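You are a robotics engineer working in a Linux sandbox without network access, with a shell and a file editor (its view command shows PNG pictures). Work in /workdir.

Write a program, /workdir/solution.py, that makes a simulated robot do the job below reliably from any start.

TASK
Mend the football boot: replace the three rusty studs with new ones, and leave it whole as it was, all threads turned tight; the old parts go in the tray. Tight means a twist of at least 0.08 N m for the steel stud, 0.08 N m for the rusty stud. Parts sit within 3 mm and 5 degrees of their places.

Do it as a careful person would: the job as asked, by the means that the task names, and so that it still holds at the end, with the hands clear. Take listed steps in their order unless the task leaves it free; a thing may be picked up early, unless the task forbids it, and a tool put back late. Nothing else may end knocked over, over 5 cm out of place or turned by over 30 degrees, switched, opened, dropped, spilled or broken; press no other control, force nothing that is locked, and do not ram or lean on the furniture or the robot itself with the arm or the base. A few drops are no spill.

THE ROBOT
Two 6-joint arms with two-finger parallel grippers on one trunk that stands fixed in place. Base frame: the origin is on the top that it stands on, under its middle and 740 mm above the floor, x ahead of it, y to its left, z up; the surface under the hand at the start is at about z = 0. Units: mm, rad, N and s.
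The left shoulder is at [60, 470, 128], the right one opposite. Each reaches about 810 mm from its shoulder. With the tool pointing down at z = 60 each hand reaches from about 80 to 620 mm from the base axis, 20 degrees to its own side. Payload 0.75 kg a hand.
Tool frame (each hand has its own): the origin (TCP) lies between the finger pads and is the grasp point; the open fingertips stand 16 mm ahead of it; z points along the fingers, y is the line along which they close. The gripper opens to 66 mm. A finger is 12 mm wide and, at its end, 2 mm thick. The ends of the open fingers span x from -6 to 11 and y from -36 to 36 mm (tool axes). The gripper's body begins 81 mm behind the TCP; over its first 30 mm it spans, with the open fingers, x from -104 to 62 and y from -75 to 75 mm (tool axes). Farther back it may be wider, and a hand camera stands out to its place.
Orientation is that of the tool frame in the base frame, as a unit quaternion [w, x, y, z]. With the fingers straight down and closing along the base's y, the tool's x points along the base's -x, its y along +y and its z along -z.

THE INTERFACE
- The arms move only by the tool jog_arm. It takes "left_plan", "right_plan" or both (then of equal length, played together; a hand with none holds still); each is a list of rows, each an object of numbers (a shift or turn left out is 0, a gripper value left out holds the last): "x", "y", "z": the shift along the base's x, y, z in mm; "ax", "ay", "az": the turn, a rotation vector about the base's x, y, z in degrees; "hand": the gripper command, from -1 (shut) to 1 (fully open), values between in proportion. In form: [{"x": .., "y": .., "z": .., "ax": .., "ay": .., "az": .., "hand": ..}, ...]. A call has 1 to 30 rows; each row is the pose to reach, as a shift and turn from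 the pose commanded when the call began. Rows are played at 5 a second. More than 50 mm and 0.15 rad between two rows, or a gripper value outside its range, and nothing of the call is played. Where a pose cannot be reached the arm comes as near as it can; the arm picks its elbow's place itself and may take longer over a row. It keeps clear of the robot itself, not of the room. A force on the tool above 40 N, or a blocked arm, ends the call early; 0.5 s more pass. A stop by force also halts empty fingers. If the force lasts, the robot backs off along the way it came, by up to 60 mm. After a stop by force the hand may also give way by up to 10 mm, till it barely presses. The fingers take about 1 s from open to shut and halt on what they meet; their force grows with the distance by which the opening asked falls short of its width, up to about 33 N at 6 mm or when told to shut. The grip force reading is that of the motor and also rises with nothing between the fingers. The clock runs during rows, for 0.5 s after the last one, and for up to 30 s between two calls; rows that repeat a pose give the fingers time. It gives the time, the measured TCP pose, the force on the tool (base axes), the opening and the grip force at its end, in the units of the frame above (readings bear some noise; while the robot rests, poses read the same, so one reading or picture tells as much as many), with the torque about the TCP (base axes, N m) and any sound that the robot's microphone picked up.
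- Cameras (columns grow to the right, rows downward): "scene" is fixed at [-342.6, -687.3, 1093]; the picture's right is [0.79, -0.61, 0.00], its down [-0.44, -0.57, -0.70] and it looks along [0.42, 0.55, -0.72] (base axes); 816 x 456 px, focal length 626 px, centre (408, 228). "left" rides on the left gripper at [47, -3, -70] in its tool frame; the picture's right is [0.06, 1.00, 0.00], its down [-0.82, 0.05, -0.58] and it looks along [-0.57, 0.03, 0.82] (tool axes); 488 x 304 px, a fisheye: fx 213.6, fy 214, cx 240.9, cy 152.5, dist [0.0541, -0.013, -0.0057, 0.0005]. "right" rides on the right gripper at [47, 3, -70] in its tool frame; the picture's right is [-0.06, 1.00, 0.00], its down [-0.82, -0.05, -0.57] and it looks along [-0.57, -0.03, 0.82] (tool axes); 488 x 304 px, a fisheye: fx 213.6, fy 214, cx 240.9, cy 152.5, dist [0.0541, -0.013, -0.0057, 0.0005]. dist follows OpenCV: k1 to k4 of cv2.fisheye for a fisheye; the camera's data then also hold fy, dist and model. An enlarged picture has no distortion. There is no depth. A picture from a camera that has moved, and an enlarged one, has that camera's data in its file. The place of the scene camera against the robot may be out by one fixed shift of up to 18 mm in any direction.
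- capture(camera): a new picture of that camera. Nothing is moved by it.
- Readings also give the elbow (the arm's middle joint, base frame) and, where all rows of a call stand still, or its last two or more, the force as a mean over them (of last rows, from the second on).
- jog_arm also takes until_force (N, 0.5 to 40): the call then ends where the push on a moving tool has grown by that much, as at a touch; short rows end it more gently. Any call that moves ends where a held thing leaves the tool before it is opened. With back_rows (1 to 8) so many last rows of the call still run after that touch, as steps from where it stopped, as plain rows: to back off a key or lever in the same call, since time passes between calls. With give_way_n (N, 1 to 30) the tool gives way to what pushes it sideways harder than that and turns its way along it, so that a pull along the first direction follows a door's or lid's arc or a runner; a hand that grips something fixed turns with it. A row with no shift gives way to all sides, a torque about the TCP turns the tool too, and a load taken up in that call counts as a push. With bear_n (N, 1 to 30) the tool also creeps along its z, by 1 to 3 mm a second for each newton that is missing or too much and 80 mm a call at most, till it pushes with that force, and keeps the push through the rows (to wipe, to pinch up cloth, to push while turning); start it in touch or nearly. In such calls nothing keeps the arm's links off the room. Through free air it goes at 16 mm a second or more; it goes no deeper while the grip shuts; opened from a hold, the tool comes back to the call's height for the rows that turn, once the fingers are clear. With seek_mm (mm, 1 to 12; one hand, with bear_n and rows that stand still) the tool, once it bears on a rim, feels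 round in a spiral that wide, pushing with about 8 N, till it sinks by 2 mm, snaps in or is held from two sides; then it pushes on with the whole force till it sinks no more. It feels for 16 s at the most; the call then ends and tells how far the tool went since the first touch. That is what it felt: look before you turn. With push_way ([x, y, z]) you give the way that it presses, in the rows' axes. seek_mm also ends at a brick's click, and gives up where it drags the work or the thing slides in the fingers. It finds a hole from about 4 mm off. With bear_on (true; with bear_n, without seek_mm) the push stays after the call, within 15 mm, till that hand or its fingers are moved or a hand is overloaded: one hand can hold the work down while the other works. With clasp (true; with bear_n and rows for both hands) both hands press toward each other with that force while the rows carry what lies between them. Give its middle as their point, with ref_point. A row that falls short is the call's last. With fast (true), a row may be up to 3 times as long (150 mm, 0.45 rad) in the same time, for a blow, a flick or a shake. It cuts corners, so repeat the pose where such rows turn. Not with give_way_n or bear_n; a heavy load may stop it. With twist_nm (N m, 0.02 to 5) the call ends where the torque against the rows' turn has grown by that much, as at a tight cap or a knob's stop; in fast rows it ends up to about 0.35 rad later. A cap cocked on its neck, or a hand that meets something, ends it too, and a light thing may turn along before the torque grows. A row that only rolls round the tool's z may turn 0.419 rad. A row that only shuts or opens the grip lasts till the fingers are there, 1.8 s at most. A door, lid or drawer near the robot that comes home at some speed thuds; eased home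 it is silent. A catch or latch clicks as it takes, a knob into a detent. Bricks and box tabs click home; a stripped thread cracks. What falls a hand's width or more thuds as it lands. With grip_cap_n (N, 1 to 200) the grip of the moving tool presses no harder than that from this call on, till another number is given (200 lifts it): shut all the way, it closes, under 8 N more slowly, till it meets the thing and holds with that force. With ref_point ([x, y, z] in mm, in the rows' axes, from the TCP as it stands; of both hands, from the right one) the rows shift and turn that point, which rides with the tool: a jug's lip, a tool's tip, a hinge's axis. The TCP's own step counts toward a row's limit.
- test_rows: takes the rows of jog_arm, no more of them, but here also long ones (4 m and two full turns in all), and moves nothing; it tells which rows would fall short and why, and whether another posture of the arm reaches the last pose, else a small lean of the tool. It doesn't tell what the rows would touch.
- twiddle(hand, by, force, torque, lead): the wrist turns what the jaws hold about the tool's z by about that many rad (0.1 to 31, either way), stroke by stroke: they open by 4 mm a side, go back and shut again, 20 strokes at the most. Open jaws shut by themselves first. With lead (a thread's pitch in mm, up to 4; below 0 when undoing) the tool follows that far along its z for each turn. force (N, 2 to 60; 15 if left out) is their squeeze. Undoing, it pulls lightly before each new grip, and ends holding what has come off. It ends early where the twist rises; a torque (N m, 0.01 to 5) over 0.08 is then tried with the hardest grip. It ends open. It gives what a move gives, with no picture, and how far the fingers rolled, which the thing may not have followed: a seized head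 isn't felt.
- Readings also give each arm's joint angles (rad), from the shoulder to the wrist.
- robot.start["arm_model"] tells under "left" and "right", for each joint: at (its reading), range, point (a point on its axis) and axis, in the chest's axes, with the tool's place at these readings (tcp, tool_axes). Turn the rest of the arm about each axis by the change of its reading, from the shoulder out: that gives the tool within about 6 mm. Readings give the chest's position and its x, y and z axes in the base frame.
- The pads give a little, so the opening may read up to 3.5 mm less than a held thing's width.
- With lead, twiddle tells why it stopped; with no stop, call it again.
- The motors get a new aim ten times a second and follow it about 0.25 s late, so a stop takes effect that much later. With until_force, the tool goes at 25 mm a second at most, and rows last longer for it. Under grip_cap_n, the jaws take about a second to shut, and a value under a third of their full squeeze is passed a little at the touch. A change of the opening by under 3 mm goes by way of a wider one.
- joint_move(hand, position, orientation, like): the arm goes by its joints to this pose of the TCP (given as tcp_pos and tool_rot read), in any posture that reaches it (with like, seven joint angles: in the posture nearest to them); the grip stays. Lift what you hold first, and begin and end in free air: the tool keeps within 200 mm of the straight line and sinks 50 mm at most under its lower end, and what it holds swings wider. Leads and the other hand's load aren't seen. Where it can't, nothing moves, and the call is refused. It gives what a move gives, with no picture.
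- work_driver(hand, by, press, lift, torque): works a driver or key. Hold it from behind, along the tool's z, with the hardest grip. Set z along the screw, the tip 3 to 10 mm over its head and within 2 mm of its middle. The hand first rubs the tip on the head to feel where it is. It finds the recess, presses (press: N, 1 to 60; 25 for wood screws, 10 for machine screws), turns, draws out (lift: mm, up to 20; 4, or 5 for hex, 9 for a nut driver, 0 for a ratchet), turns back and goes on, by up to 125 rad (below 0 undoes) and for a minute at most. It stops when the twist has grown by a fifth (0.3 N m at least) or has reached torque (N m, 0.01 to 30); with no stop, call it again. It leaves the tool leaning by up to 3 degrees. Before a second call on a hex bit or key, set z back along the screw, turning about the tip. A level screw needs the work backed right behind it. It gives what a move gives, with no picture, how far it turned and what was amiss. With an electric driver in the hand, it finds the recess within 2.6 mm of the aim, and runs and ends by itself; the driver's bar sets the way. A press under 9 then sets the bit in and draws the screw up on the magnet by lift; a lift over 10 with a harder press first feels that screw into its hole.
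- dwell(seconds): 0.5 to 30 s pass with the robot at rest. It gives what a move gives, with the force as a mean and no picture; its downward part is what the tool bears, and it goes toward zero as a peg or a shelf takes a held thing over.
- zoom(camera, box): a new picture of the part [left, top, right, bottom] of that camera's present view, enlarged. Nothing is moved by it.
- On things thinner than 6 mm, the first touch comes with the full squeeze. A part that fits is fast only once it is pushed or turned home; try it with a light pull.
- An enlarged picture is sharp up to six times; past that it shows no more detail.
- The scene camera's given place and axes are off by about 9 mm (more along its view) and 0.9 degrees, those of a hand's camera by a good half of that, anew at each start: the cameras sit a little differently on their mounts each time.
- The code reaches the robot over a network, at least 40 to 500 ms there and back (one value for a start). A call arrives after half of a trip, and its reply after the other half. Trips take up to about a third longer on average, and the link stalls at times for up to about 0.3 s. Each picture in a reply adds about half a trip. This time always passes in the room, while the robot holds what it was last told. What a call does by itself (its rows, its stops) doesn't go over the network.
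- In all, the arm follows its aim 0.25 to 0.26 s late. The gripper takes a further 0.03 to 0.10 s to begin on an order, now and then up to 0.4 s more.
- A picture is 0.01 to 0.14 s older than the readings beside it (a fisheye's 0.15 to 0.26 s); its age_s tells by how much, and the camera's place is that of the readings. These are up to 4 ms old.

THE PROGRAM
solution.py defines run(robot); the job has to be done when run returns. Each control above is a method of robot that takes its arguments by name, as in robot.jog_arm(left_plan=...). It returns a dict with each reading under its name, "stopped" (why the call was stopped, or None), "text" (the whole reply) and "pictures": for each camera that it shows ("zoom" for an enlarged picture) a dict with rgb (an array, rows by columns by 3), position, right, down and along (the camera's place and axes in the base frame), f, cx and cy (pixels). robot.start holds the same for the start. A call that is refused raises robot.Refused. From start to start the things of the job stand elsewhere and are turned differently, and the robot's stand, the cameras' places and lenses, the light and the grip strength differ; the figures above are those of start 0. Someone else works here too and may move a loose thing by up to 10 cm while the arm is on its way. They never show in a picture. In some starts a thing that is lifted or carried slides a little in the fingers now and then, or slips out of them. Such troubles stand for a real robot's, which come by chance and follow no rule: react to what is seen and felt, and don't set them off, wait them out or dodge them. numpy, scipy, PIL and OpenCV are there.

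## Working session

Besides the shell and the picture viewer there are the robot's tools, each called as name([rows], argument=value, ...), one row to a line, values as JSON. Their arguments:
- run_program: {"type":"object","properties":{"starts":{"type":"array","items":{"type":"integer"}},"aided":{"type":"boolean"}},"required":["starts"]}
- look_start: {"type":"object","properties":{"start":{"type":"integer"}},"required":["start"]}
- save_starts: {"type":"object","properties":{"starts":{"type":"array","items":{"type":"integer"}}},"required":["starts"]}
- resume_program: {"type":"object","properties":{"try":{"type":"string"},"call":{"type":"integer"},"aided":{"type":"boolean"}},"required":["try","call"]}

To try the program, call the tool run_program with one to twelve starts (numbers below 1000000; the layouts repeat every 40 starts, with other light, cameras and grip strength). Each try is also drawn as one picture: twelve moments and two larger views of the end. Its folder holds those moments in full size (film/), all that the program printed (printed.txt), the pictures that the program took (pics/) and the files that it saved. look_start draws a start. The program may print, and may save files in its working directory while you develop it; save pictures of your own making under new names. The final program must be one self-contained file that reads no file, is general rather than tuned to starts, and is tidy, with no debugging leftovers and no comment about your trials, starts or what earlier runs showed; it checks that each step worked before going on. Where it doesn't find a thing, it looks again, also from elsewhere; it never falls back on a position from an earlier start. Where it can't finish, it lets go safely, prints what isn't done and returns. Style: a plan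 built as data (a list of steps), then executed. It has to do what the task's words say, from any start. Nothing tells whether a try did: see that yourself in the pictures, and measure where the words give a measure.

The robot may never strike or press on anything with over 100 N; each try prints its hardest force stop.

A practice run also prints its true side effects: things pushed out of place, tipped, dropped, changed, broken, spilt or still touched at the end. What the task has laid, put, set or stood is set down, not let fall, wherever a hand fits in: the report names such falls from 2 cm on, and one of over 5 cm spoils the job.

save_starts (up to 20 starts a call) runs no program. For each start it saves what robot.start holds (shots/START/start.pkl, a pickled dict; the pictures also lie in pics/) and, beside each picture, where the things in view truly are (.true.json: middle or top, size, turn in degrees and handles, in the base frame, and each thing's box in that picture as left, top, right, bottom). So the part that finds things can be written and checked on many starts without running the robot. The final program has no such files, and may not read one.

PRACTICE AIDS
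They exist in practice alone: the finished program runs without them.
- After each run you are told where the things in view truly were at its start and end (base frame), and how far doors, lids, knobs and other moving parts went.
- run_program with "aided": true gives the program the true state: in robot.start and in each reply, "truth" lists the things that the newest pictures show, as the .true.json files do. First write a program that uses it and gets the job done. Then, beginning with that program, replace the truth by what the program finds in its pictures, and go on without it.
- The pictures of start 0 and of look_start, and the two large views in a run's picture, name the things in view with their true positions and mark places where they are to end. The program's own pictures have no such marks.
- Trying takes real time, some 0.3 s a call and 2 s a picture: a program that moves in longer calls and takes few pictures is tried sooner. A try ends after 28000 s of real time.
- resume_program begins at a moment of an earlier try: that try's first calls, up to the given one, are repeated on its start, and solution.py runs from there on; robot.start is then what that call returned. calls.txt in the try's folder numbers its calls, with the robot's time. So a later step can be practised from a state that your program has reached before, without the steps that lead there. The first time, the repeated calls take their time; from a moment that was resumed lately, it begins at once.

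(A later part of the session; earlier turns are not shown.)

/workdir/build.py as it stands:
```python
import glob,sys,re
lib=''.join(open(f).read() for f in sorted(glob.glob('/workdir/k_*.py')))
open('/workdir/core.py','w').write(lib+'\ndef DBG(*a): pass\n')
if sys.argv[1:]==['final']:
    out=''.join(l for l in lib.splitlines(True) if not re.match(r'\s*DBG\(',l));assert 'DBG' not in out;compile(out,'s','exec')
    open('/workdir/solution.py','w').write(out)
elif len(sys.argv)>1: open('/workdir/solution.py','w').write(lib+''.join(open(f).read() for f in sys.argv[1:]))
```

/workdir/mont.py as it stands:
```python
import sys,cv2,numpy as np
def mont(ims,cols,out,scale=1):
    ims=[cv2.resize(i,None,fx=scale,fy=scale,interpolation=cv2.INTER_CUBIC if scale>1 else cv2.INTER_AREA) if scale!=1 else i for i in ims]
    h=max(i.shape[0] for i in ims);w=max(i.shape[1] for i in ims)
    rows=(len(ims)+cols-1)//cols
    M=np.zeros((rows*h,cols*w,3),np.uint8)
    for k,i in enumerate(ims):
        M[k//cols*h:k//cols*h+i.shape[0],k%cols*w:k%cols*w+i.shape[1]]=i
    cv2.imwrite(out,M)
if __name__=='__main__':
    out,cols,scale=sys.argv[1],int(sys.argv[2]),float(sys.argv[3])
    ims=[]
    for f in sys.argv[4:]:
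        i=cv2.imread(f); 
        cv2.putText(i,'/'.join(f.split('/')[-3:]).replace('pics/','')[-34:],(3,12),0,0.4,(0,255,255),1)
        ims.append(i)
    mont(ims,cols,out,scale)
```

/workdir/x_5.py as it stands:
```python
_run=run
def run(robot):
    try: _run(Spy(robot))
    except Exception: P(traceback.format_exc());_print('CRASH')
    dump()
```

run_program(starts=[1984,2025,2066,2107,2148,2189,2230,2271])

```text
start 1984: the program ran to its end; ended at 960 s after 666 calls; force stops 0; side effects: none; picture: runs/051_start1984/film.png
truly, at the start (base frame, mm): steel stud middle [219.0, 60.0, 164.0], turned -90.0 degrees; steel stud middle [146.0, -227.0, 13.0], turned 78.0 degrees; steel stud middle [159.0, -266.0, 13.0], turned 153.0 degrees; steel stud middle [268.0, -75.0, 164.0], turned -90.0 degrees; steel stud middle [218.0, -130.0, 164.0], turned -90.0 degrees; steel stud middle [355.0, -102.0, 13.0], turned 16.0 degrees; rusty stud middle [261.0, 60.0, 164.0], turned -90.0 degrees; rusty stud middle [213.0, -75.0, 164.0], turned -90.0 degrees; rusty stud middle [267.0, -130.0, 164.0], turned -90.0 degrees; scrap tray top [134.0, 261.0, 4.0], turned -111.0 degrees; leaflet middle [454.0, -359.0, 133.0], turned -82.0 degrees; tray middle [134.0, 261.0, 14.0], turned -111.0 degrees
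truly, at the end (base frame, mm): steel stud middle [219.0, 60.0, 164.0], turned -90.0 degrees; steel stud middle [267.0, -130.0, 164.0], turned -91.0 degrees; steel stud middle [213.0, -75.0, 164.0], turned -124.0 degrees; steel stud middle [268.0, -75.0, 164.0], turned -90.0 degrees; steel stud middle [218.0, -130.0, 164.0], turned -90.0 degrees; steel stud middle [261.0, 60.0, 164.0], turned -147.0 degrees; rusty stud middle [122.0, 230.0, 17.0], turned 155.0 degrees; rusty stud middle [120.0, 262.0, 14.0], turned -91.0 degrees; rusty stud middle [140.0, 276.0, 14.0], turned 89.0 degrees; scrap tray top [134.0, 260.0, 4.0], turned -111.0 degrees; leaflet middle [454.0, -359.0, 133.0], turned -82.0 degrees; tray middle [134.0, 260.0, 14.0], turned -111.0 degrees
Done: the new studs are tight, the old ones in the tray

start 2025: the program ran to its end; ended at 895 s after 582 calls; force stops 1, the hardest at 40 N; side effects: none; picture: runs/051_start2025/film.png
truly, at the start (base frame, mm): steel stud middle [169.0, 210.0, 164.0], turned -90.0 degrees; steel stud middle [127.0, -146.0, 13.0], turned 146.0 degrees; steel stud middle [64.0, -124.0, 13.0], turned 29.0 degrees; steel stud middle [218.0, 75.0, 164.0], turned -90.0 degrees; steel stud middle [168.0, 20.0, 164.0], turned -90.0 degrees; steel stud middle [252.0, 26.0, 13.0], turned -113.0 degrees; rusty stud middle [211.0, 210.0, 164.0], turned -90.0 degrees; rusty stud middle [163.0, 75.0, 164.0], turned -90.0 degrees; rusty stud middle [217.0, 20.0, 164.0], turned -90.0 degrees; scrap tray top [318.0, 372.0, 4.0], turned -67.0 degrees; tray middle [318.0, 372.0, 14.0], turned -67.0 degrees; leaflet middle [457.0, -153.0, 133.0], turned -103.0 degrees
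truly, at the end (base frame, mm): steel stud middle [169.0, 210.0, 164.0], turned -90.0 degrees; steel stud middle [217.0, 20.0, 164.0], turned 152.0 degrees; steel stud middle [211.0, 210.0, 164.0], turned -12.0 degrees; steel stud middle [218.0, 75.0, 164.0], turned -90.0 degrees; steel stud middle [168.0, 20.0, 164.0], turned -90.0 degrees; steel stud middle [163.0, 75.0, 164.0], turned -175.0 degrees; rusty stud middle [308.0, 403.0, 17.0], turned 4.0 degrees; rusty stud middle [333.0, 342.0, 17.0], turned -157.0 degrees; rusty stud middle [320.0, 372.0, 17.0], turned -83.0 degrees; scrap tray top [319.0, 372.0, 4.0], turned -67.0 degrees; tray middle [319.0, 372.0, 14.0], turned -67.0 degrees; leaflet middle [457.0, -153.0, 133.0], turned -103.0 degrees
Done: the new studs are tight, the old ones in the tray

start 2066: the program ran to its end; ended at 1003 s after 597 calls; force stops 0; side effects: none; picture: runs/051_start2066/film.png
truly, at the start (base frame, mm): steel stud middle [269.0, 210.0, 164.0], turned -90.0 degrees; steel stud middle [413.0, 111.0, 13.0], turned -178.0 degrees; steel stud middle [352.0, -57.0, 13.0], turned -29.0 degrees; steel stud middle [318.0, 75.0, 164.0], turned -90.0 degrees; steel stud middle [268.0, 20.0, 164.0], turned -90.0 degrees; steel stud middle [282.0, -72.0, 13.0], turned 145.0 degrees; rusty stud middle [311.0, 210.0, 164.0], turned -90.0 degrees; rusty stud middle [263.0, 75.0, 164.0], turned -90.0 degrees; rusty stud middle [317.0, 20.0, 164.0], turned -90.0 degrees; scrap tray top [314.0, 324.0, 4.0], turned -12.0 degrees; tray middle [314.0, 324.0, 14.0], turned -12.0 degrees
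truly, at the end (base frame, mm): steel stud middle [269.0, 210.0, 164.0], turned -90.0 degrees; steel stud middle [311.0, 210.0, 164.0], turned 27.0 degrees; steel stud middle [263.0, 75.0, 164.0], turned -47.0 degrees; steel stud middle [318.0, 75.0, 164.0], turned -90.0 degrees; steel stud middle [268.0, 20.0, 164.0], turned -90.0 degrees; steel stud middle [317.0, 20.0, 164.0], turned 13.0 degrees; rusty stud middle [282.0, 332.0, 17.0], turned 53.0 degrees; rusty stud middle [347.0, 317.0, 17.0], turned -112.0 degrees; rusty stud middle [315.0, 323.0, 17.0], turned -28.0 degrees; scrap tray top [315.0, 324.0, 4.0], turned -12.0 degrees; tray middle [315.0, 324.0, 14.0], turned -12.0 degrees
Done: the new studs are tight, the old ones in the tray

start 2107: the program ran to its end; ended at 1284 s after 725 calls; force stops 1, the hardest at 40 N; side effects: none; picture: runs/051_start2107/film.png
truly, at the start (base frame, mm): steel stud middle [269.0, 10.0, 164.0], turned -90.0 degrees; steel stud middle [225.0, -394.0, 13.0], turned 62.0 degrees; steel stud middle [394.0, -238.0, 13.0], turned 143.0 degrees; steel stud middle [318.0, -125.0, 164.0], turned -90.0 degrees; steel stud middle [268.0, -180.0, 164.0], turned -90.0 degrees; steel stud middle [428.0, -312.0, 10.0], turned -32.0 degrees; rusty stud middle [311.0, 10.0, 164.0], turned -90.0 degrees; rusty stud middle [263.0, -125.0, 164.0], turned -90.0 degrees; rusty stud middle [317.0, -180.0, 164.0], turned -90.0 degrees; scrap tray top [402.0, 207.0, 4.0], turned -95.0 degrees; leaflet middle [563.0, -293.0, 133.0], turned -80.0 degrees; tray middle [402.0, 207.0, 14.0], turned -95.0 degrees
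truly, at the end (base frame, mm): steel stud middle [269.0, 10.0, 164.0], turned -90.0 degrees; steel stud middle [317.0, -180.0, 164.0], turned -15.0 degrees; steel stud middle [311.0, 10.0, 164.0], turned 143.0 degrees; steel stud middle [318.0, -125.0, 164.0], turned -90.0 degrees; steel stud middle [268.0, -180.0, 164.0], turned -90.0 degrees; steel stud middle [263.0, -125.0, 164.0], turned 49.0 degrees; rusty stud middle [408.0, 241.0, 17.0], turned -14.0 degrees; rusty stud middle [403.0, 208.0, 15.0], turned 92.0 degrees; rusty stud middle [402.0, 175.0, 15.0], turned -20.0 degrees; scrap tray top [403.0, 205.0, 4.0], turned -95.0 degrees; leaflet middle [563.0, -293.0, 133.0], turned -80.0 degrees; tray middle [403.0, 205.0, 14.0], turned -95.0 degrees
Planning anew: the stud has slipped out of the fingers
Done: the new studs are tight, the old ones in the tray

start 2148: the program ran to its end; ended at 1054 s after 578 calls; force stops 0; side effects: none; picture: runs/051_start2148/film.png
truly, at the start (base frame, mm): steel stud middle [269.0, 60.0, 164.0], turned -90.0 degrees; steel stud middle [200.0, -341.0, 13.0], turned 119.0 degrees; steel stud middle [218.0, -446.0, 13.0], turned 117.0 degrees; steel stud middle [318.0, -75.0, 164.0], turned -90.0 degrees; steel stud middle [268.0, -130.0, 164.0], turned -90.0 degrees; steel stud middle [227.0, -392.0, 13.0], turned -155.0 degrees; rusty stud middle [311.0, 60.0, 164.0], turned -90.0 degrees; rusty stud middle [263.0, -75.0, 164.0], turned -90.0 degrees; rusty stud middle [317.0, -130.0, 164.0], turned -90.0 degrees; scrap tray top [232.0, 171.0, 4.0], turned -171.0 degrees; leaflet middle [496.0, -281.0, 133.0], turned -82.0 degrees; tray middle [232.0, 171.0, 14.0], turned -171.0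 degrees
truly, at the end (base frame, mm): steel stud middle [269.0, 60.0, 164.0], turned -90.0 degrees; steel stud middle [263.0, -75.0, 164.0], turned 173.0 degrees; steel stud middle [311.0, 60.0, 164.0], turned -56.0 degrees; steel stud middle [318.0, -75.0, 164.0], turned -90.0 degrees; steel stud middle [268.0, -130.0, 164.0], turned -90.0 degrees; steel stud middle [317.0, -130.0, 164.0], turned 100.0 degrees; rusty stud middle [247.0, 182.0, 14.0], turned 93.0 degrees; rusty stud middle [187.0, 200.0, 14.0], turned -29.0 degrees; rusty stud middle [211.0, 145.0, 14.0], turned -55.0 degrees; scrap tray top [233.0, 173.0, 4.0], turned -171.0 degrees; leaflet middle [496.0, -281.0, 133.0], turned -82.0 degrees; tray middle [233.0, 173.0, 14.0], turned -171.0 degrees
Planning anew: a stud is not where it was
Done: the new studs are tight, the old ones in the tray

start 2189: the program ran to its end; ended at 1375 s after 716 calls; force stops 0; side effects: none; picture: runs/051_start2189/film.png
truly, at the start (base frame, mm): steel stud middle [169.0, 110.0, 164.0], turned -90.0 degrees; steel stud middle [275.0, 2.0, 13.0], turned -81.0 degrees; steel stud middle [174.0, -363.0, 13.0], turned -168.0 degrees; steel stud middle [218.0, -25.0, 164.0], turned -90.0 degrees; steel stud middle [168.0, -80.0, 164.0], turned -90.0 degrees; steel stud middle [212.0, -362.0, 9.0], turned -179.0 degrees; rusty stud middle [211.0, 110.0, 164.0], turned -90.0 degrees; rusty stud middle [163.0, -25.0, 164.0], turned -90.0 degrees; rusty stud middle [217.0, -80.0, 164.0], turned -90.0 degrees; scrap tray top [124.0, 244.0, 4.0], turned -57.0 degrees; leaflet middle [453.0, -316.0, 133.0], turned -104.0 degrees; tray middle [124.0, 244.0, 14.0], turned -57.0 degrees
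truly, at the end (base frame, mm): steel stud middle [169.0, 110.0, 164.0], turned -90.0 degrees; steel stud middle [211.0, 110.0, 164.0], turned 63.0 degrees; steel stud middle [163.0, -25.0, 164.0], turned -69.0 degrees; steel stud middle [218.0, -25.0, 164.0], turned -90.0 degrees; steel stud middle [168.0, -80.0, 164.0], turned -90.0 degrees; steel stud middle [217.0, -80.0, 164.0], turned 158.0 degrees; rusty stud middle [137.0, 234.0, 14.0], turned 35.0 degrees; rusty stud middle [117.0, 254.0, 15.0], turned -105.0 degrees; rusty stud middle [98.0, 284.0, 15.0], turned 6.0 degrees; scrap tray top [124.0, 243.0, 4.0], turned -57.0 degrees; leaflet middle [453.0, -316.0, 133.0], turned -104.0 degrees; tray middle [124.0, 243.0, 14.0], turned -57.0 degrees
Planning anew: a stud is not where it was
Planning anew: the sole was not made out from near
Planning anew: the stud has slipped out of the fingers
Done: the new studs are tight, the old ones in the tray

start 2230: the program ran to its end; ended at 1119 s after 740 calls; force stops 0; side effects: none; picture: runs/051_start2230/film.png
truly, at the start (base frame, mm): steel stud middle [219.0, 60.0, 164.0], turned -90.0 degrees; steel stud middle [114.0, -240.0, 13.0], turned 171.0 degrees; steel stud middle [151.0, -238.0, 13.0], turned 124.0 degrees; steel stud middle [268.0, -75.0, 164.0], turned -90.0 degrees; steel stud middle [218.0, -130.0, 164.0], turned -90.0 degrees; steel stud middle [201.0, -203.0, 13.0], turned -34.0 degrees; rusty stud middle [261.0, 60.0, 164.0], turned -90.0 degrees; rusty stud middle [213.0, -75.0, 164.0], turned -90.0 degrees; rusty stud middle [267.0, -130.0, 164.0], turned -90.0 degrees; scrap tray top [344.0, 149.0, 4.0], turned -24.0 degrees; leaflet middle [528.0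, -371.0, 133.0], turned -88.0 degrees; tray middle [344.0, 149.0, 14.0], turned -24.0 degrees
truly, at the end (base frame, mm): steel stud middle [219.0, 60.0, 164.0], turned -90.0 degrees; steel stud middle [213.0, -75.0, 164.0], turned 143.0 degrees; steel stud middle [267.0, -130.0, 164.0], turned -37.0 degrees; steel stud middle [268.0, -75.0, 164.0], turned -90.0 degrees; steel stud middle [218.0, -130.0, 164.0], turned -90.0 degrees; steel stud middle [261.0, 60.0, 164.0], turned 26.0 degrees; rusty stud middle [340.0, 149.0, 17.0], turned -91.0 degrees; rusty stud middle [302.0, 176.0, 14.0], turned 77.0 degrees; rusty stud middle [385.0, 131.0, 14.0], turned 70.0 degrees; scrap tray top [342.0, 151.0, 4.0], turned -24.0 degrees; leaflet middle [528.0, -371.0, 133.0], turned -88.0 degrees; tray middle [342.0, 151.0, 14.0], turned -24.0 degrees
Planning anew: a stud is not where it was
Planning anew: the stud has slipped out of the fingers
Done: the new studs are tight, the old ones in the tray

start 2271: the program ran to its end; ended at 1120 s after 642 calls; force stops 0; side effects: none; picture: runs/051_start2271/film.png
truly, at the start (base frame, mm): steel stud middle [219.0, 160.0, 164.0], turned -90.0 degrees; steel stud middle [143.0, -116.0, 13.0], turned -62.0 degrees; steel stud middle [295.0, -110.0, 9.0], turned -178.0 degrees; steel stud middle [268.0, 25.0, 164.0], turned -90.0 degrees; steel stud middle [218.0, -30.0, 164.0], turned -90.0 degrees; steel stud middle [345.0, 6.0, 13.0], turned 35.0 degrees; rusty stud middle [261.0, 160.0, 164.0], turned -90.0 degrees; rusty stud middle [213.0, 25.0, 164.0], turned -90.0 degrees; rusty stud middle [267.0, -30.0, 164.0], turned -90.0 degrees; scrap tray top [355.0, 321.0, 4.0], turned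 -68.0 degrees; tray middle [355.0, 321.0, 14.0], turned -68.0 degrees; leaflet middle [496.0, -95.0, 133.0], turned -83.0 degrees
truly, at the end (base frame, mm): steel stud middle [219.0, 160.0, 164.0], turned -90.0 degrees; steel stud middle [213.0, 25.0, 164.0], turned -117.0 degrees; steel stud middle [267.0, -30.0, 164.0], turned -155.0 degrees; steel stud middle [268.0, 25.0, 164.0], turned -90.0 degrees; steel stud middle [218.0, -30.0, 164.0], turned -90.0 degrees; steel stud middle [261.0, 160.0, 164.0], turned 172.0 degrees; rusty stud middle [371.0, 333.0, 14.0], turned -40.0 degrees; rusty stud middle [376.0, 312.0, 17.0], turned -82.0 degrees; rusty stud middle [335.0, 314.0, 14.0], turned 84.0 degrees; scrap tray top [355.0, 321.0, 4.0], turned -68.0 degrees; tray middle [355.0, 321.0, 14.0], turned -68.0 degrees
Done: the new studs are tight, the old ones in the tray
```

run_program(starts=[2312,2353,2394,2435,2476,2517,2558,2599])

```text
start 2312: the program ran to its end; ended at 1135 s after 640 calls; force stops 0; side effects: none; picture: runs/052_start2312/film.png
truly, at the start (base frame, mm): steel stud middle [269.0, 160.0, 164.0], turned -90.0 degrees; steel stud middle [281.0, -118.0, 13.0], turned 20.0 degrees; steel stud middle [407.0, -193.0, 10.0], turned 62.0 degrees; steel stud middle [318.0, 25.0, 164.0], turned -90.0 degrees; steel stud middle [268.0, -30.0, 164.0], turned -90.0 degrees; steel stud middle [194.0, -180.0, 13.0], turned 17.0 degrees; rusty stud middle [311.0, 160.0, 164.0], turned -90.0 degrees; rusty stud middle [263.0, 25.0, 164.0], turned -90.0 degrees; rusty stud middle [317.0, -30.0, 164.0], turned -90.0 degrees; scrap tray top [131.0, 142.0, 4.0], turned 94.0 degrees; tray middle [131.0, 142.0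, 14.0], turned 94.0 degrees; leaflet middle [573.0, -275.0, 133.0], turned -77.0 degrees
truly, at the end (base frame, mm): steel stud middle [269.0, 160.0, 164.0], turned -90.0 degrees; steel stud middle [311.0, 160.0, 164.0], turned -106.0 degrees; steel stud middle [317.0, -30.0, 164.0], turned -89.0 degrees; steel stud middle [318.0, 25.0, 164.0], turned -90.0 degrees; steel stud middle [268.0, -30.0, 164.0], turned -90.0 degrees; steel stud middle [263.0, 25.0, 164.0], turned 44.0 degrees; rusty stud middle [112.0, 138.0, 17.0], turned -107.0 degrees; rusty stud middle [131.0, 158.0, 17.0], turned 166.0 degrees; rusty stud middle [131.0, 104.0, 14.0], turned 174.0 degrees; scrap tray top [131.0, 141.0, 4.0], turned 94.0 degrees; leaflet middle [573.0, -275.0, 133.0], turned -77.0 degrees
Done: the new studs are tight, the old ones in the tray

start 2353: the program ran to its end; ended at 866 s after 582 calls; force stops 0; side effects: none; picture: runs/052_start2353/film.png
truly, at the start (base frame, mm): steel stud middle [269.0, 60.0, 164.0], turned -90.0 degrees; steel stud middle [170.0, -357.0, 13.0], turned 97.0 degrees; steel stud middle [196.0, -57.0, 13.0], turned -123.0 degrees; steel stud middle [318.0, -75.0, 164.0], turned -90.0 degrees; steel stud middle [268.0, -130.0, 164.0], turned -90.0 degrees; steel stud middle [191.0, -315.0, 13.0], turned -78.0 degrees; rusty stud middle [311.0, 60.0, 164.0], turned -90.0 degrees; rusty stud middle [263.0, -75.0, 164.0], turned -90.0 degrees; rusty stud middle [317.0, -130.0, 164.0], turned -90.0 degrees; scrap tray top [237.0, 173.0, 4.0], turned -85.0 degrees; tray middle [237.0, 173.0, 14.0], turned -85.0 degrees; leaflet middle [519.0, -277.0, 133.0], turned -94.0 degrees
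truly, at the end (base frame, mm): steel stud middle [269.0, 60.0, 164.0], turned -90.0 degrees; steel stud middle [317.0, -130.0, 164.0], turned 119.0 degrees; steel stud middle [311.0, 60.0, 164.0], turned 28.0 degrees; steel stud middle [318.0, -75.0, 164.0], turned -90.0 degrees; steel stud middle [268.0, -130.0, 164.0], turned -90.0 degrees; steel stud middle [263.0, -75.0, 164.0], turned -111.0 degrees; rusty stud middle [238.0, 181.0, 14.0], turned -107.0 degrees; rusty stud middle [259.0, 191.0, 15.0], turned -16.0 degrees; rusty stud middle [232.0, 159.0, 14.0], turned -41.0 degrees; scrap tray top [238.0, 173.0, 4.0], turned -85.0 degrees; leaflet middle [519.0, -277.0, 133.0], turned -94.0 degrees; tray middle [238.0, 173.0, 14.0], turned -85.0 degrees
Done: the new studs are tight, the old ones in the tray

start 2394: the program ran to its end; ended at 1151 s after 622 calls; force stops 0; side effects: none; picture: runs/052_start2394/film.png
truly, at the start (base frame, mm): steel stud middle [269.0, 160.0, 164.0], turned -90.0 degrees; steel stud middle [211.0, -303.0, 13.0], turned 59.0 degrees; steel stud middle [318.0, 25.0, 164.0], turned -90.0 degrees; steel stud middle [268.0, -30.0, 164.0], turned -90.0 degrees; steel stud middle [178.0, -164.0, 13.0], turned 128.0 degrees; rusty stud middle [311.0, 160.0, 164.0], turned -90.0 degrees; rusty stud middle [263.0, 25.0, 164.0], turned -90.0 degrees; rusty stud middle [317.0, -30.0, 164.0], turned -90.0 degrees; scrap tray top [166.0, 236.0, 4.0], turned -121.0 degrees; tray middle [166.0, 236.0, 14.0], turned -121.0 degrees; leaflet middle [513.0, -214.0, 133.0], turned -98.0 degrees
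truly, at the end (base frame, mm): steel stud middle [269.0, 160.0, 164.0], turned -90.0 degrees; steel stud middle [317.0, -30.0, 164.0], turned 21.0 degrees; steel stud middle [318.0, 25.0, 164.0], turned -90.0 degrees; steel stud middle [268.0, -30.0, 164.0], turned -90.0 degrees; steel stud middle [263.0, 25.0, 164.0], turned 172.0 degrees; rusty stud middle [168.0, 235.0, 17.0], turned 180.0 degrees; rusty stud middle [185.0, 264.0, 17.0], turned -40.0 degrees; rusty stud middle [144.0, 191.0, 14.0], turned -19.0 degrees; scrap tray top [166.0, 234.0, 4.0], turned -121.0 degrees; leaflet middle [513.0, -214.0, 133.0], turned -98.0 degrees; tray middle [166.0, 234.0, 14.0], turned -121.0 degrees
Done: the new studs are tight, the old ones in the tray

start 2435: the program ran to its end; ended at 918 s after 613 calls; force stops 0; side effects: none; picture: runs/052_start2435/film.png
truly, at the start (base frame, mm): steel stud middle [219.0, 110.0, 164.0], turned -90.0 degrees; steel stud middle [254.0, -155.0, 13.0], turned -164.0 degrees; steel stud middle [154.0, -220.0, 13.0], turned 106.0 degrees; steel stud middle [268.0, -25.0, 164.0], turned -90.0 degrees; steel stud middle [218.0, -80.0, 164.0], turned -90.0 degrees; steel stud middle [183.0, -402.0, 13.0], turned -126.0 degrees; rusty stud middle [261.0, 110.0, 164.0], turned -90.0 degrees; rusty stud middle [213.0, -25.0, 164.0], turned -90.0 degrees; rusty stud middle [267.0, -80.0, 164.0], turned -90.0 degrees; scrap tray top [407.0, 24.0, 4.0], turned 88.0 degrees; tray middle [407.0, 24.0, 14.0], turned 88.0 degrees; leaflet middle [561.0, -276.0, 133.0], turned -90.0 degrees
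truly, at the end (base frame, mm): steel stud middle [219.0, 110.0, 164.0], turned -90.0 degrees; steel stud middle [261.0, 110.0, 164.0], turned -165.0 degrees; steel stud middle [267.0, -80.0, 164.0], turned -100.0 degrees; steel stud middle [268.0, -25.0, 164.0], turned -90.0 degrees; steel stud middle [218.0, -80.0, 164.0], turned -90.0 degrees; steel stud middle [213.0, -25.0, 164.0], turned 10.0 degrees; rusty stud middle [427.0, 41.0, 17.0], turned -105.0 degrees; rusty stud middle [407.0, -25.0, 13.0], turned -3.0 degrees; rusty stud middle [389.0, 19.0, 14.0], turned 102.0 degrees; scrap tray top [408.0, 24.0, 4.0], turned 89.0 degrees; leaflet middle [561.0, -276.0, 133.0], turned -90.0 degrees
Planning anew: a stud is not where it was
Done: the new studs are tight, the old ones in the tray

start 2476: the program ran to its end; ended at 950 s after 636 calls; force stops 0; side effects: none; picture: runs/052_start2476/film.png
truly, at the start (base frame, mm): steel stud middle [169.0, 110.0, 164.0], turned -90.0 degrees; steel stud middle [233.0, -172.0, 13.0], turned -26.0 degrees; steel stud middle [63.0, -227.0, 13.0], turned 30.0 degrees; steel stud middle [218.0, -25.0, 164.0], turned -90.0 degrees; steel stud middle [168.0, -80.0, 164.0], turned -90.0 degrees; steel stud middle [186.0, -384.0, 13.0], turned -122.0 degrees; rusty stud middle [211.0, 110.0, 164.0], turned -90.0 degrees; rusty stud middle [163.0, -25.0, 164.0], turned -90.0 degrees; rusty stud middle [217.0, -80.0, 164.0], turned -90.0 degrees; scrap tray top [247.0, 306.0, 4.0], turned -76.0 degrees; leaflet middle [388.0, -263.0, 133.0], turned -92.0 degrees; tray middle [247.0, 306.0, 14.0], turned -76.0 degrees
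truly, at the end (base frame, mm): steel stud middle [169.0, 110.0, 164.0], turned -90.0 degrees; steel stud middle [217.0, -80.0, 164.0], turned -135.0 degrees; steel stud middle [211.0, 110.0, 164.0], turned -21.0 degrees; steel stud middle [218.0, -25.0, 164.0], turned -90.0 degrees; steel stud middle [168.0, -80.0, 164.0], turned -90.0 degrees; steel stud middle [163.0, -25.0, 164.0], turned -140.0 degrees; rusty stud middle [256.0, 276.0, 17.0], turned -176.0 degrees; rusty stud middle [251.0, 306.0, 17.0], turned 109.0 degrees; rusty stud middle [241.0, 338.0, 17.0], turned 139.0 degrees; scrap tray top [248.0, 305.0, 4.0], turned -76.0 degrees; leaflet middle [388.0, -263.0, 133.0], turned -92.0 degrees; tray middle [248.0, 305.0, 14.0], turned -76.0 degrees
Planning anew: a stud is not where it was
Done: the new studs are tight, the old ones in the tray

start 2517: the program ran to its end; ended at 992 s after 621 calls; force stops 0; side effects: none; picture: runs/052_start2517/film.png
truly, at the start (base frame, mm): steel stud middle [219.0, 160.0, 164.0], turned -90.0 degrees; steel stud middle [304.0, -26.0, 13.0], turned 20.0 degrees; steel stud middle [167.0, -15.0, 13.0], turned -35.0 degrees; steel stud middle [268.0, 25.0, 164.0], turned -90.0 degrees; steel stud middle [218.0, -30.0, 164.0], turned -90.0 degrees; steel stud middle [151.0, -187.0, 13.0], turned -171.0 degrees; rusty stud middle [261.0, 160.0, 164.0], turned -90.0 degrees; rusty stud middle [213.0, 25.0, 164.0], turned -90.0 degrees; rusty stud middle [267.0, -30.0, 164.0], turned -90.0 degrees; scrap tray top [124.0, 270.0, 4.0], turned -70.0 degrees; tray middle [124.0, 270.0, 14.0], turned -70.0 degrees; leaflet middle [503.0, -62.0, 133.0], turned -78.0 degrees
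truly, at the end (base frame, mm): steel stud middle [219.0, 160.0, 164.0], turned -90.0 degrees; steel stud middle [261.0, 160.0, 164.0], turned -33.0 degrees; steel stud middle [213.0, 25.0, 164.0], turned -86.0 degrees; steel stud middle [268.0, 25.0, 164.0], turned -90.0 degrees; steel stud middle [218.0, -30.0, 164.0], turned -90.0 degrees; steel stud middle [267.0, -30.0, 164.0], turned -51.0 degrees; rusty stud middle [116.0, 305.0, 17.0], turned 169.0 degrees; rusty stud middle [148.0, 261.0, 17.0], turned -82.0 degrees; rusty stud middle [108.0, 273.0, 14.0], turned 87.0 degrees; scrap tray top [124.0, 269.0, 4.0], turned -70.0 degrees; tray middle [124.0, 269.0, 14.0], turned -70.0 degrees
Done: the new studs are tight, the old ones in the tray

start 2558: the program ran to its end; ended at 990 s after 673 calls; force stops 0; side effects: none; picture: runs/052_start2558/film.png
truly, at the start (base frame, mm): steel stud middle [269.0, 110.0, 164.0], turned -90.0 degrees; steel stud middle [223.0, -38.0, 13.0], turned 55.0 degrees; steel stud middle [221.0, -153.0, 13.0], turned -16.0 degrees; steel stud middle [318.0, -25.0, 164.0], turned -90.0 degrees; steel stud middle [268.0, -80.0, 164.0], turned -90.0 degrees; steel stud middle [169.0, -301.0, 13.0], turned -90.0 degrees; rusty stud middle [311.0, 110.0, 164.0], turned -90.0 degrees; rusty stud middle [263.0, -25.0, 164.0], turned -90.0 degrees; rusty stud middle [317.0, -80.0, 164.0], turned -90.0 degrees; scrap tray top [398.0, 197.0, 4.0], turned -76.0 degrees; tray middle [398.0, 197.0, 14.0], turned -76.0 degrees; leaflet middle [569.0, -300.0, 133.0], turned -99.0 degrees
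truly, at the end (base frame, mm): steel stud middle [269.0, 110.0, 164.0], turned -90.0 degrees; steel stud middle [311.0, 110.0, 164.0], turned -62.0 degrees; steel stud middle [317.0, -80.0, 164.0], turned 136.0 degrees; steel stud middle [318.0, -25.0, 164.0], turned -90.0 degrees; steel stud middle [268.0, -80.0, 164.0], turned -90.0 degrees; steel stud middle [263.0, -25.0, 164.0], turned -148.0 degrees; rusty stud middle [411.0, 219.0, 17.0], turned -106.0 degrees; rusty stud middle [382.0, 198.0, 14.0], turned 92.0 degrees; rusty stud middle [415.0, 152.0, 13.0], turned 14.0 degrees; scrap tray top [398.0, 197.0, 4.0], turned -76.0 degrees; leaflet middle [569.0, -300.0, 133.0], turned -99.0 degrees; tray middle [398.0, 197.0, 14.0], turned -76.0 degrees
Done: the new studs are tight, the old ones in the tray

start 2599: the program ran to its end; ended at 996 s after 625 calls; force stops 0; side effects: none; picture: runs/052_start2599/film.png
truly, at the start (base frame, mm): steel stud middle [269.0, 60.0, 164.0], turned -90.0 degrees; steel stud middle [359.0, -220.0, 13.0], turned 30.0 degrees; steel stud middle [318.0, -75.0, 164.0], turned -90.0 degrees; steel stud middle [268.0, -130.0, 164.0], turned -90.0 degrees; steel stud middle [228.0, -278.0, 13.0], turned -117.0 degrees; rusty stud middle [311.0, 60.0, 164.0], turned -90.0 degrees; rusty stud middle [263.0, -75.0, 164.0], turned -90.0 degrees; rusty stud middle [317.0, -130.0, 164.0], turned -90.0 degrees; scrap tray top [191.0, 177.0, 4.0], turned -67.0 degrees; leaflet middle [522.0, -172.0, 133.0], turned -96.0 degrees; tray middle [191.0, 177.0, 14.0], turned -67.0 degrees
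truly, at the end (base frame, mm): steel stud middle [269.0, 60.0, 164.0], turned -90.0 degrees; steel stud middle [311.0, 60.0, 164.0], turned 19.0 degrees; steel stud middle [317.0, -130.0, 164.0], turned -73.0 degrees; steel stud middle [318.0, -75.0, 164.0], turned -90.0 degrees; steel stud middle [268.0, -130.0, 164.0], turned -90.0 degrees; steel stud middle [263.0, -75.0, 164.0], turned -131.0 degrees; rusty stud middle [183.0, 191.0, 14.0], turned -165.0 degrees; rusty stud middle [181.0, 163.0, 14.0], turned -63.0 degrees; rusty stud middle [213.0, 185.0, 15.0], turned -25.0 degrees; scrap tray top [191.0, 178.0, 4.0], turned -67.0 degrees; tray middle [191.0, 178.0, 14.0], turned -67.0 degrees; leaflet middle [522.0, -172.0, 133.0], turned -96.0 degrees
Planning anew: the fingers do not get to the stud
Done: the new studs are tight, the old ones in the tray
```

View /workdir/runs/052_start2394/film.png

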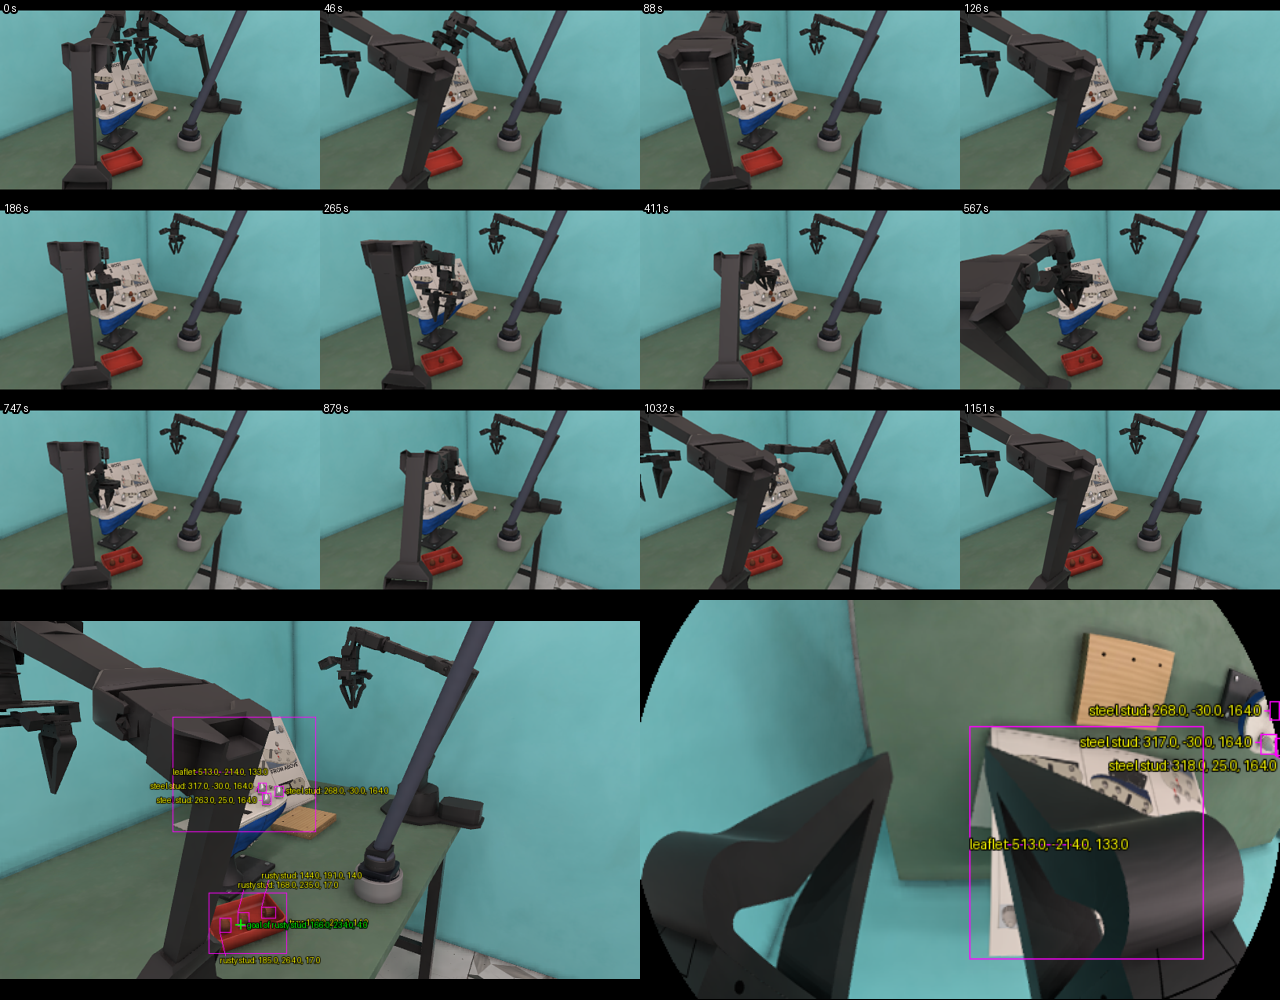

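```bash
cd /workdir; ls runs/052_start2394/film; ls runs/052_start2394/pics/*.png | tail -12; python3 mont.py m.png 4 0.7 $(ls runs/052_start2394/pics/*zoom.png | tail -8)
```

```text
00_0s.png
01_46s.png
02_88s.png
03_126s.png
04_186s.png
05_265s.png
06_411s.png
07_567s.png
08_747s.png
09_879s.png
10_1032s.png
11_1151s.png
runs/052_start2394/pics/579_zoom.png
runs/052_start2394/pics/582_zoom.png
runs/052_start2394/pics/583_zoom.png
runs/052_start2394/pics/586_zoom.png
runs/052_start2394/pics/587_zoom.png
runs/052_start2394/pics/600_zoom.png
runs/052_start2394/pics/665_zoom.png
runs/052_start2394/pics/666_zoom.png
runs/052_start2394/pics/672_zoom.png
runs/052_start2394/pics/673_zoom.png
runs/052_start2394/pics/674_zoom.png
runs/052_start2394/pics/675_zoom.png
```

```bash
cd /workdir && grep zoom runs/052_start2394/calls.txt | awk '$2>730' | tr '\n' ';'; echo; ls runs/052_start2394/pics/*zoom.png | xargs -n1 basename | tail -32 | tr '\n' ' '
```

```text
401 757.6 s zoom;402 758.3 s zoom;408 773.1 s zoom;411 776.6 s zoom;418 786.1 s zoom;423 800.2 s zoom;424 800.9 s zoom;427 804.4 s zoom;428 805.0 s zoom;445 833.5 s zoom;506 947.0 s zoom;507 947.8 s zoom;513 963.2 s zoom;516 966.7 s zoom;525 979.0 s zoom;528 984.6 s zoom;529 985.2 s zoom;532 988.8 s zoom;533 989.5 s zoom;546 1007.9 s zoom;609 1122.7 s zoom;610 1123.4 s zoom;616 1138.5 s zoom;617 1139.4 s zoom;618 1140.7 s zoom;619 1142.0 s zoom;
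365_zoom.png 368_zoom.png 369_zoom.png 372_zoom.png 373_zoom.png 388_zoom.png 450_zoom.png 451_zoom.png 457_zoom.png 460_zoom.png 467_zoom.png 473_zoom.png 474_zoom.png 477_zoom.png 478_zoom.png 495_zoom.png 559_zoom.png 560_zoom.png 566_zoom.png 569_zoom.png 579_zoom.png 582_zoom.png 583_zoom.png 586_zoom.png 587_zoom.png 600_zoom.png 665_zoom.png 666_zoom.png 672_zoom.png 673_zoom.png 674_zoom.png 675_zoom.png 
```

```bash
cd /workdir/runs/052_start2394/pics && python3 ../../../mont.py ../../../m.png 4 0.62 450_zoom.png 451_zoom.png 495_zoom.png 559_zoom.png 600_zoom.png 665_zoom.png 666_zoom.png 672_zoom.png; ls -la ../../../m.png
```

```text
-rw-r--r-- 1 agent agent 832299 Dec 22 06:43 ../../../m.png
```

View /workdir/m.png

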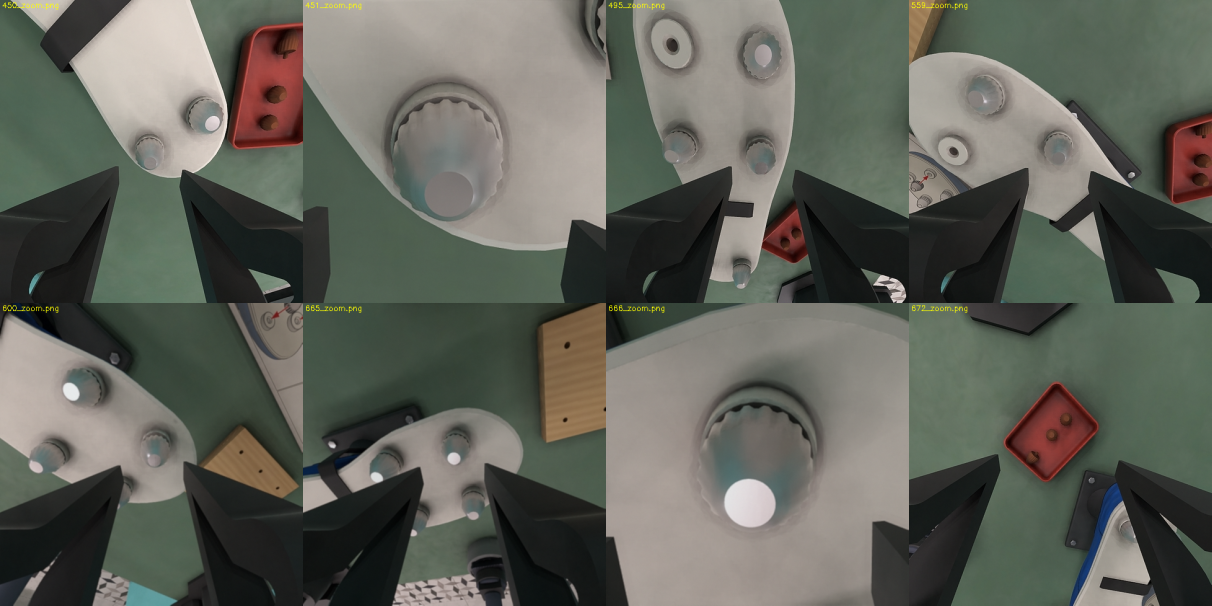

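```bash
cd /workdir && grep -c "slipped" runs/04[0-8]_start*/log.txt | grep -v ":0" ; ls -d runs/04[0-8]_start* | wc -l; python3 build.py x_dbg.py x_5.py
```

```text
runs/041_start84/log.txt:1
76
```

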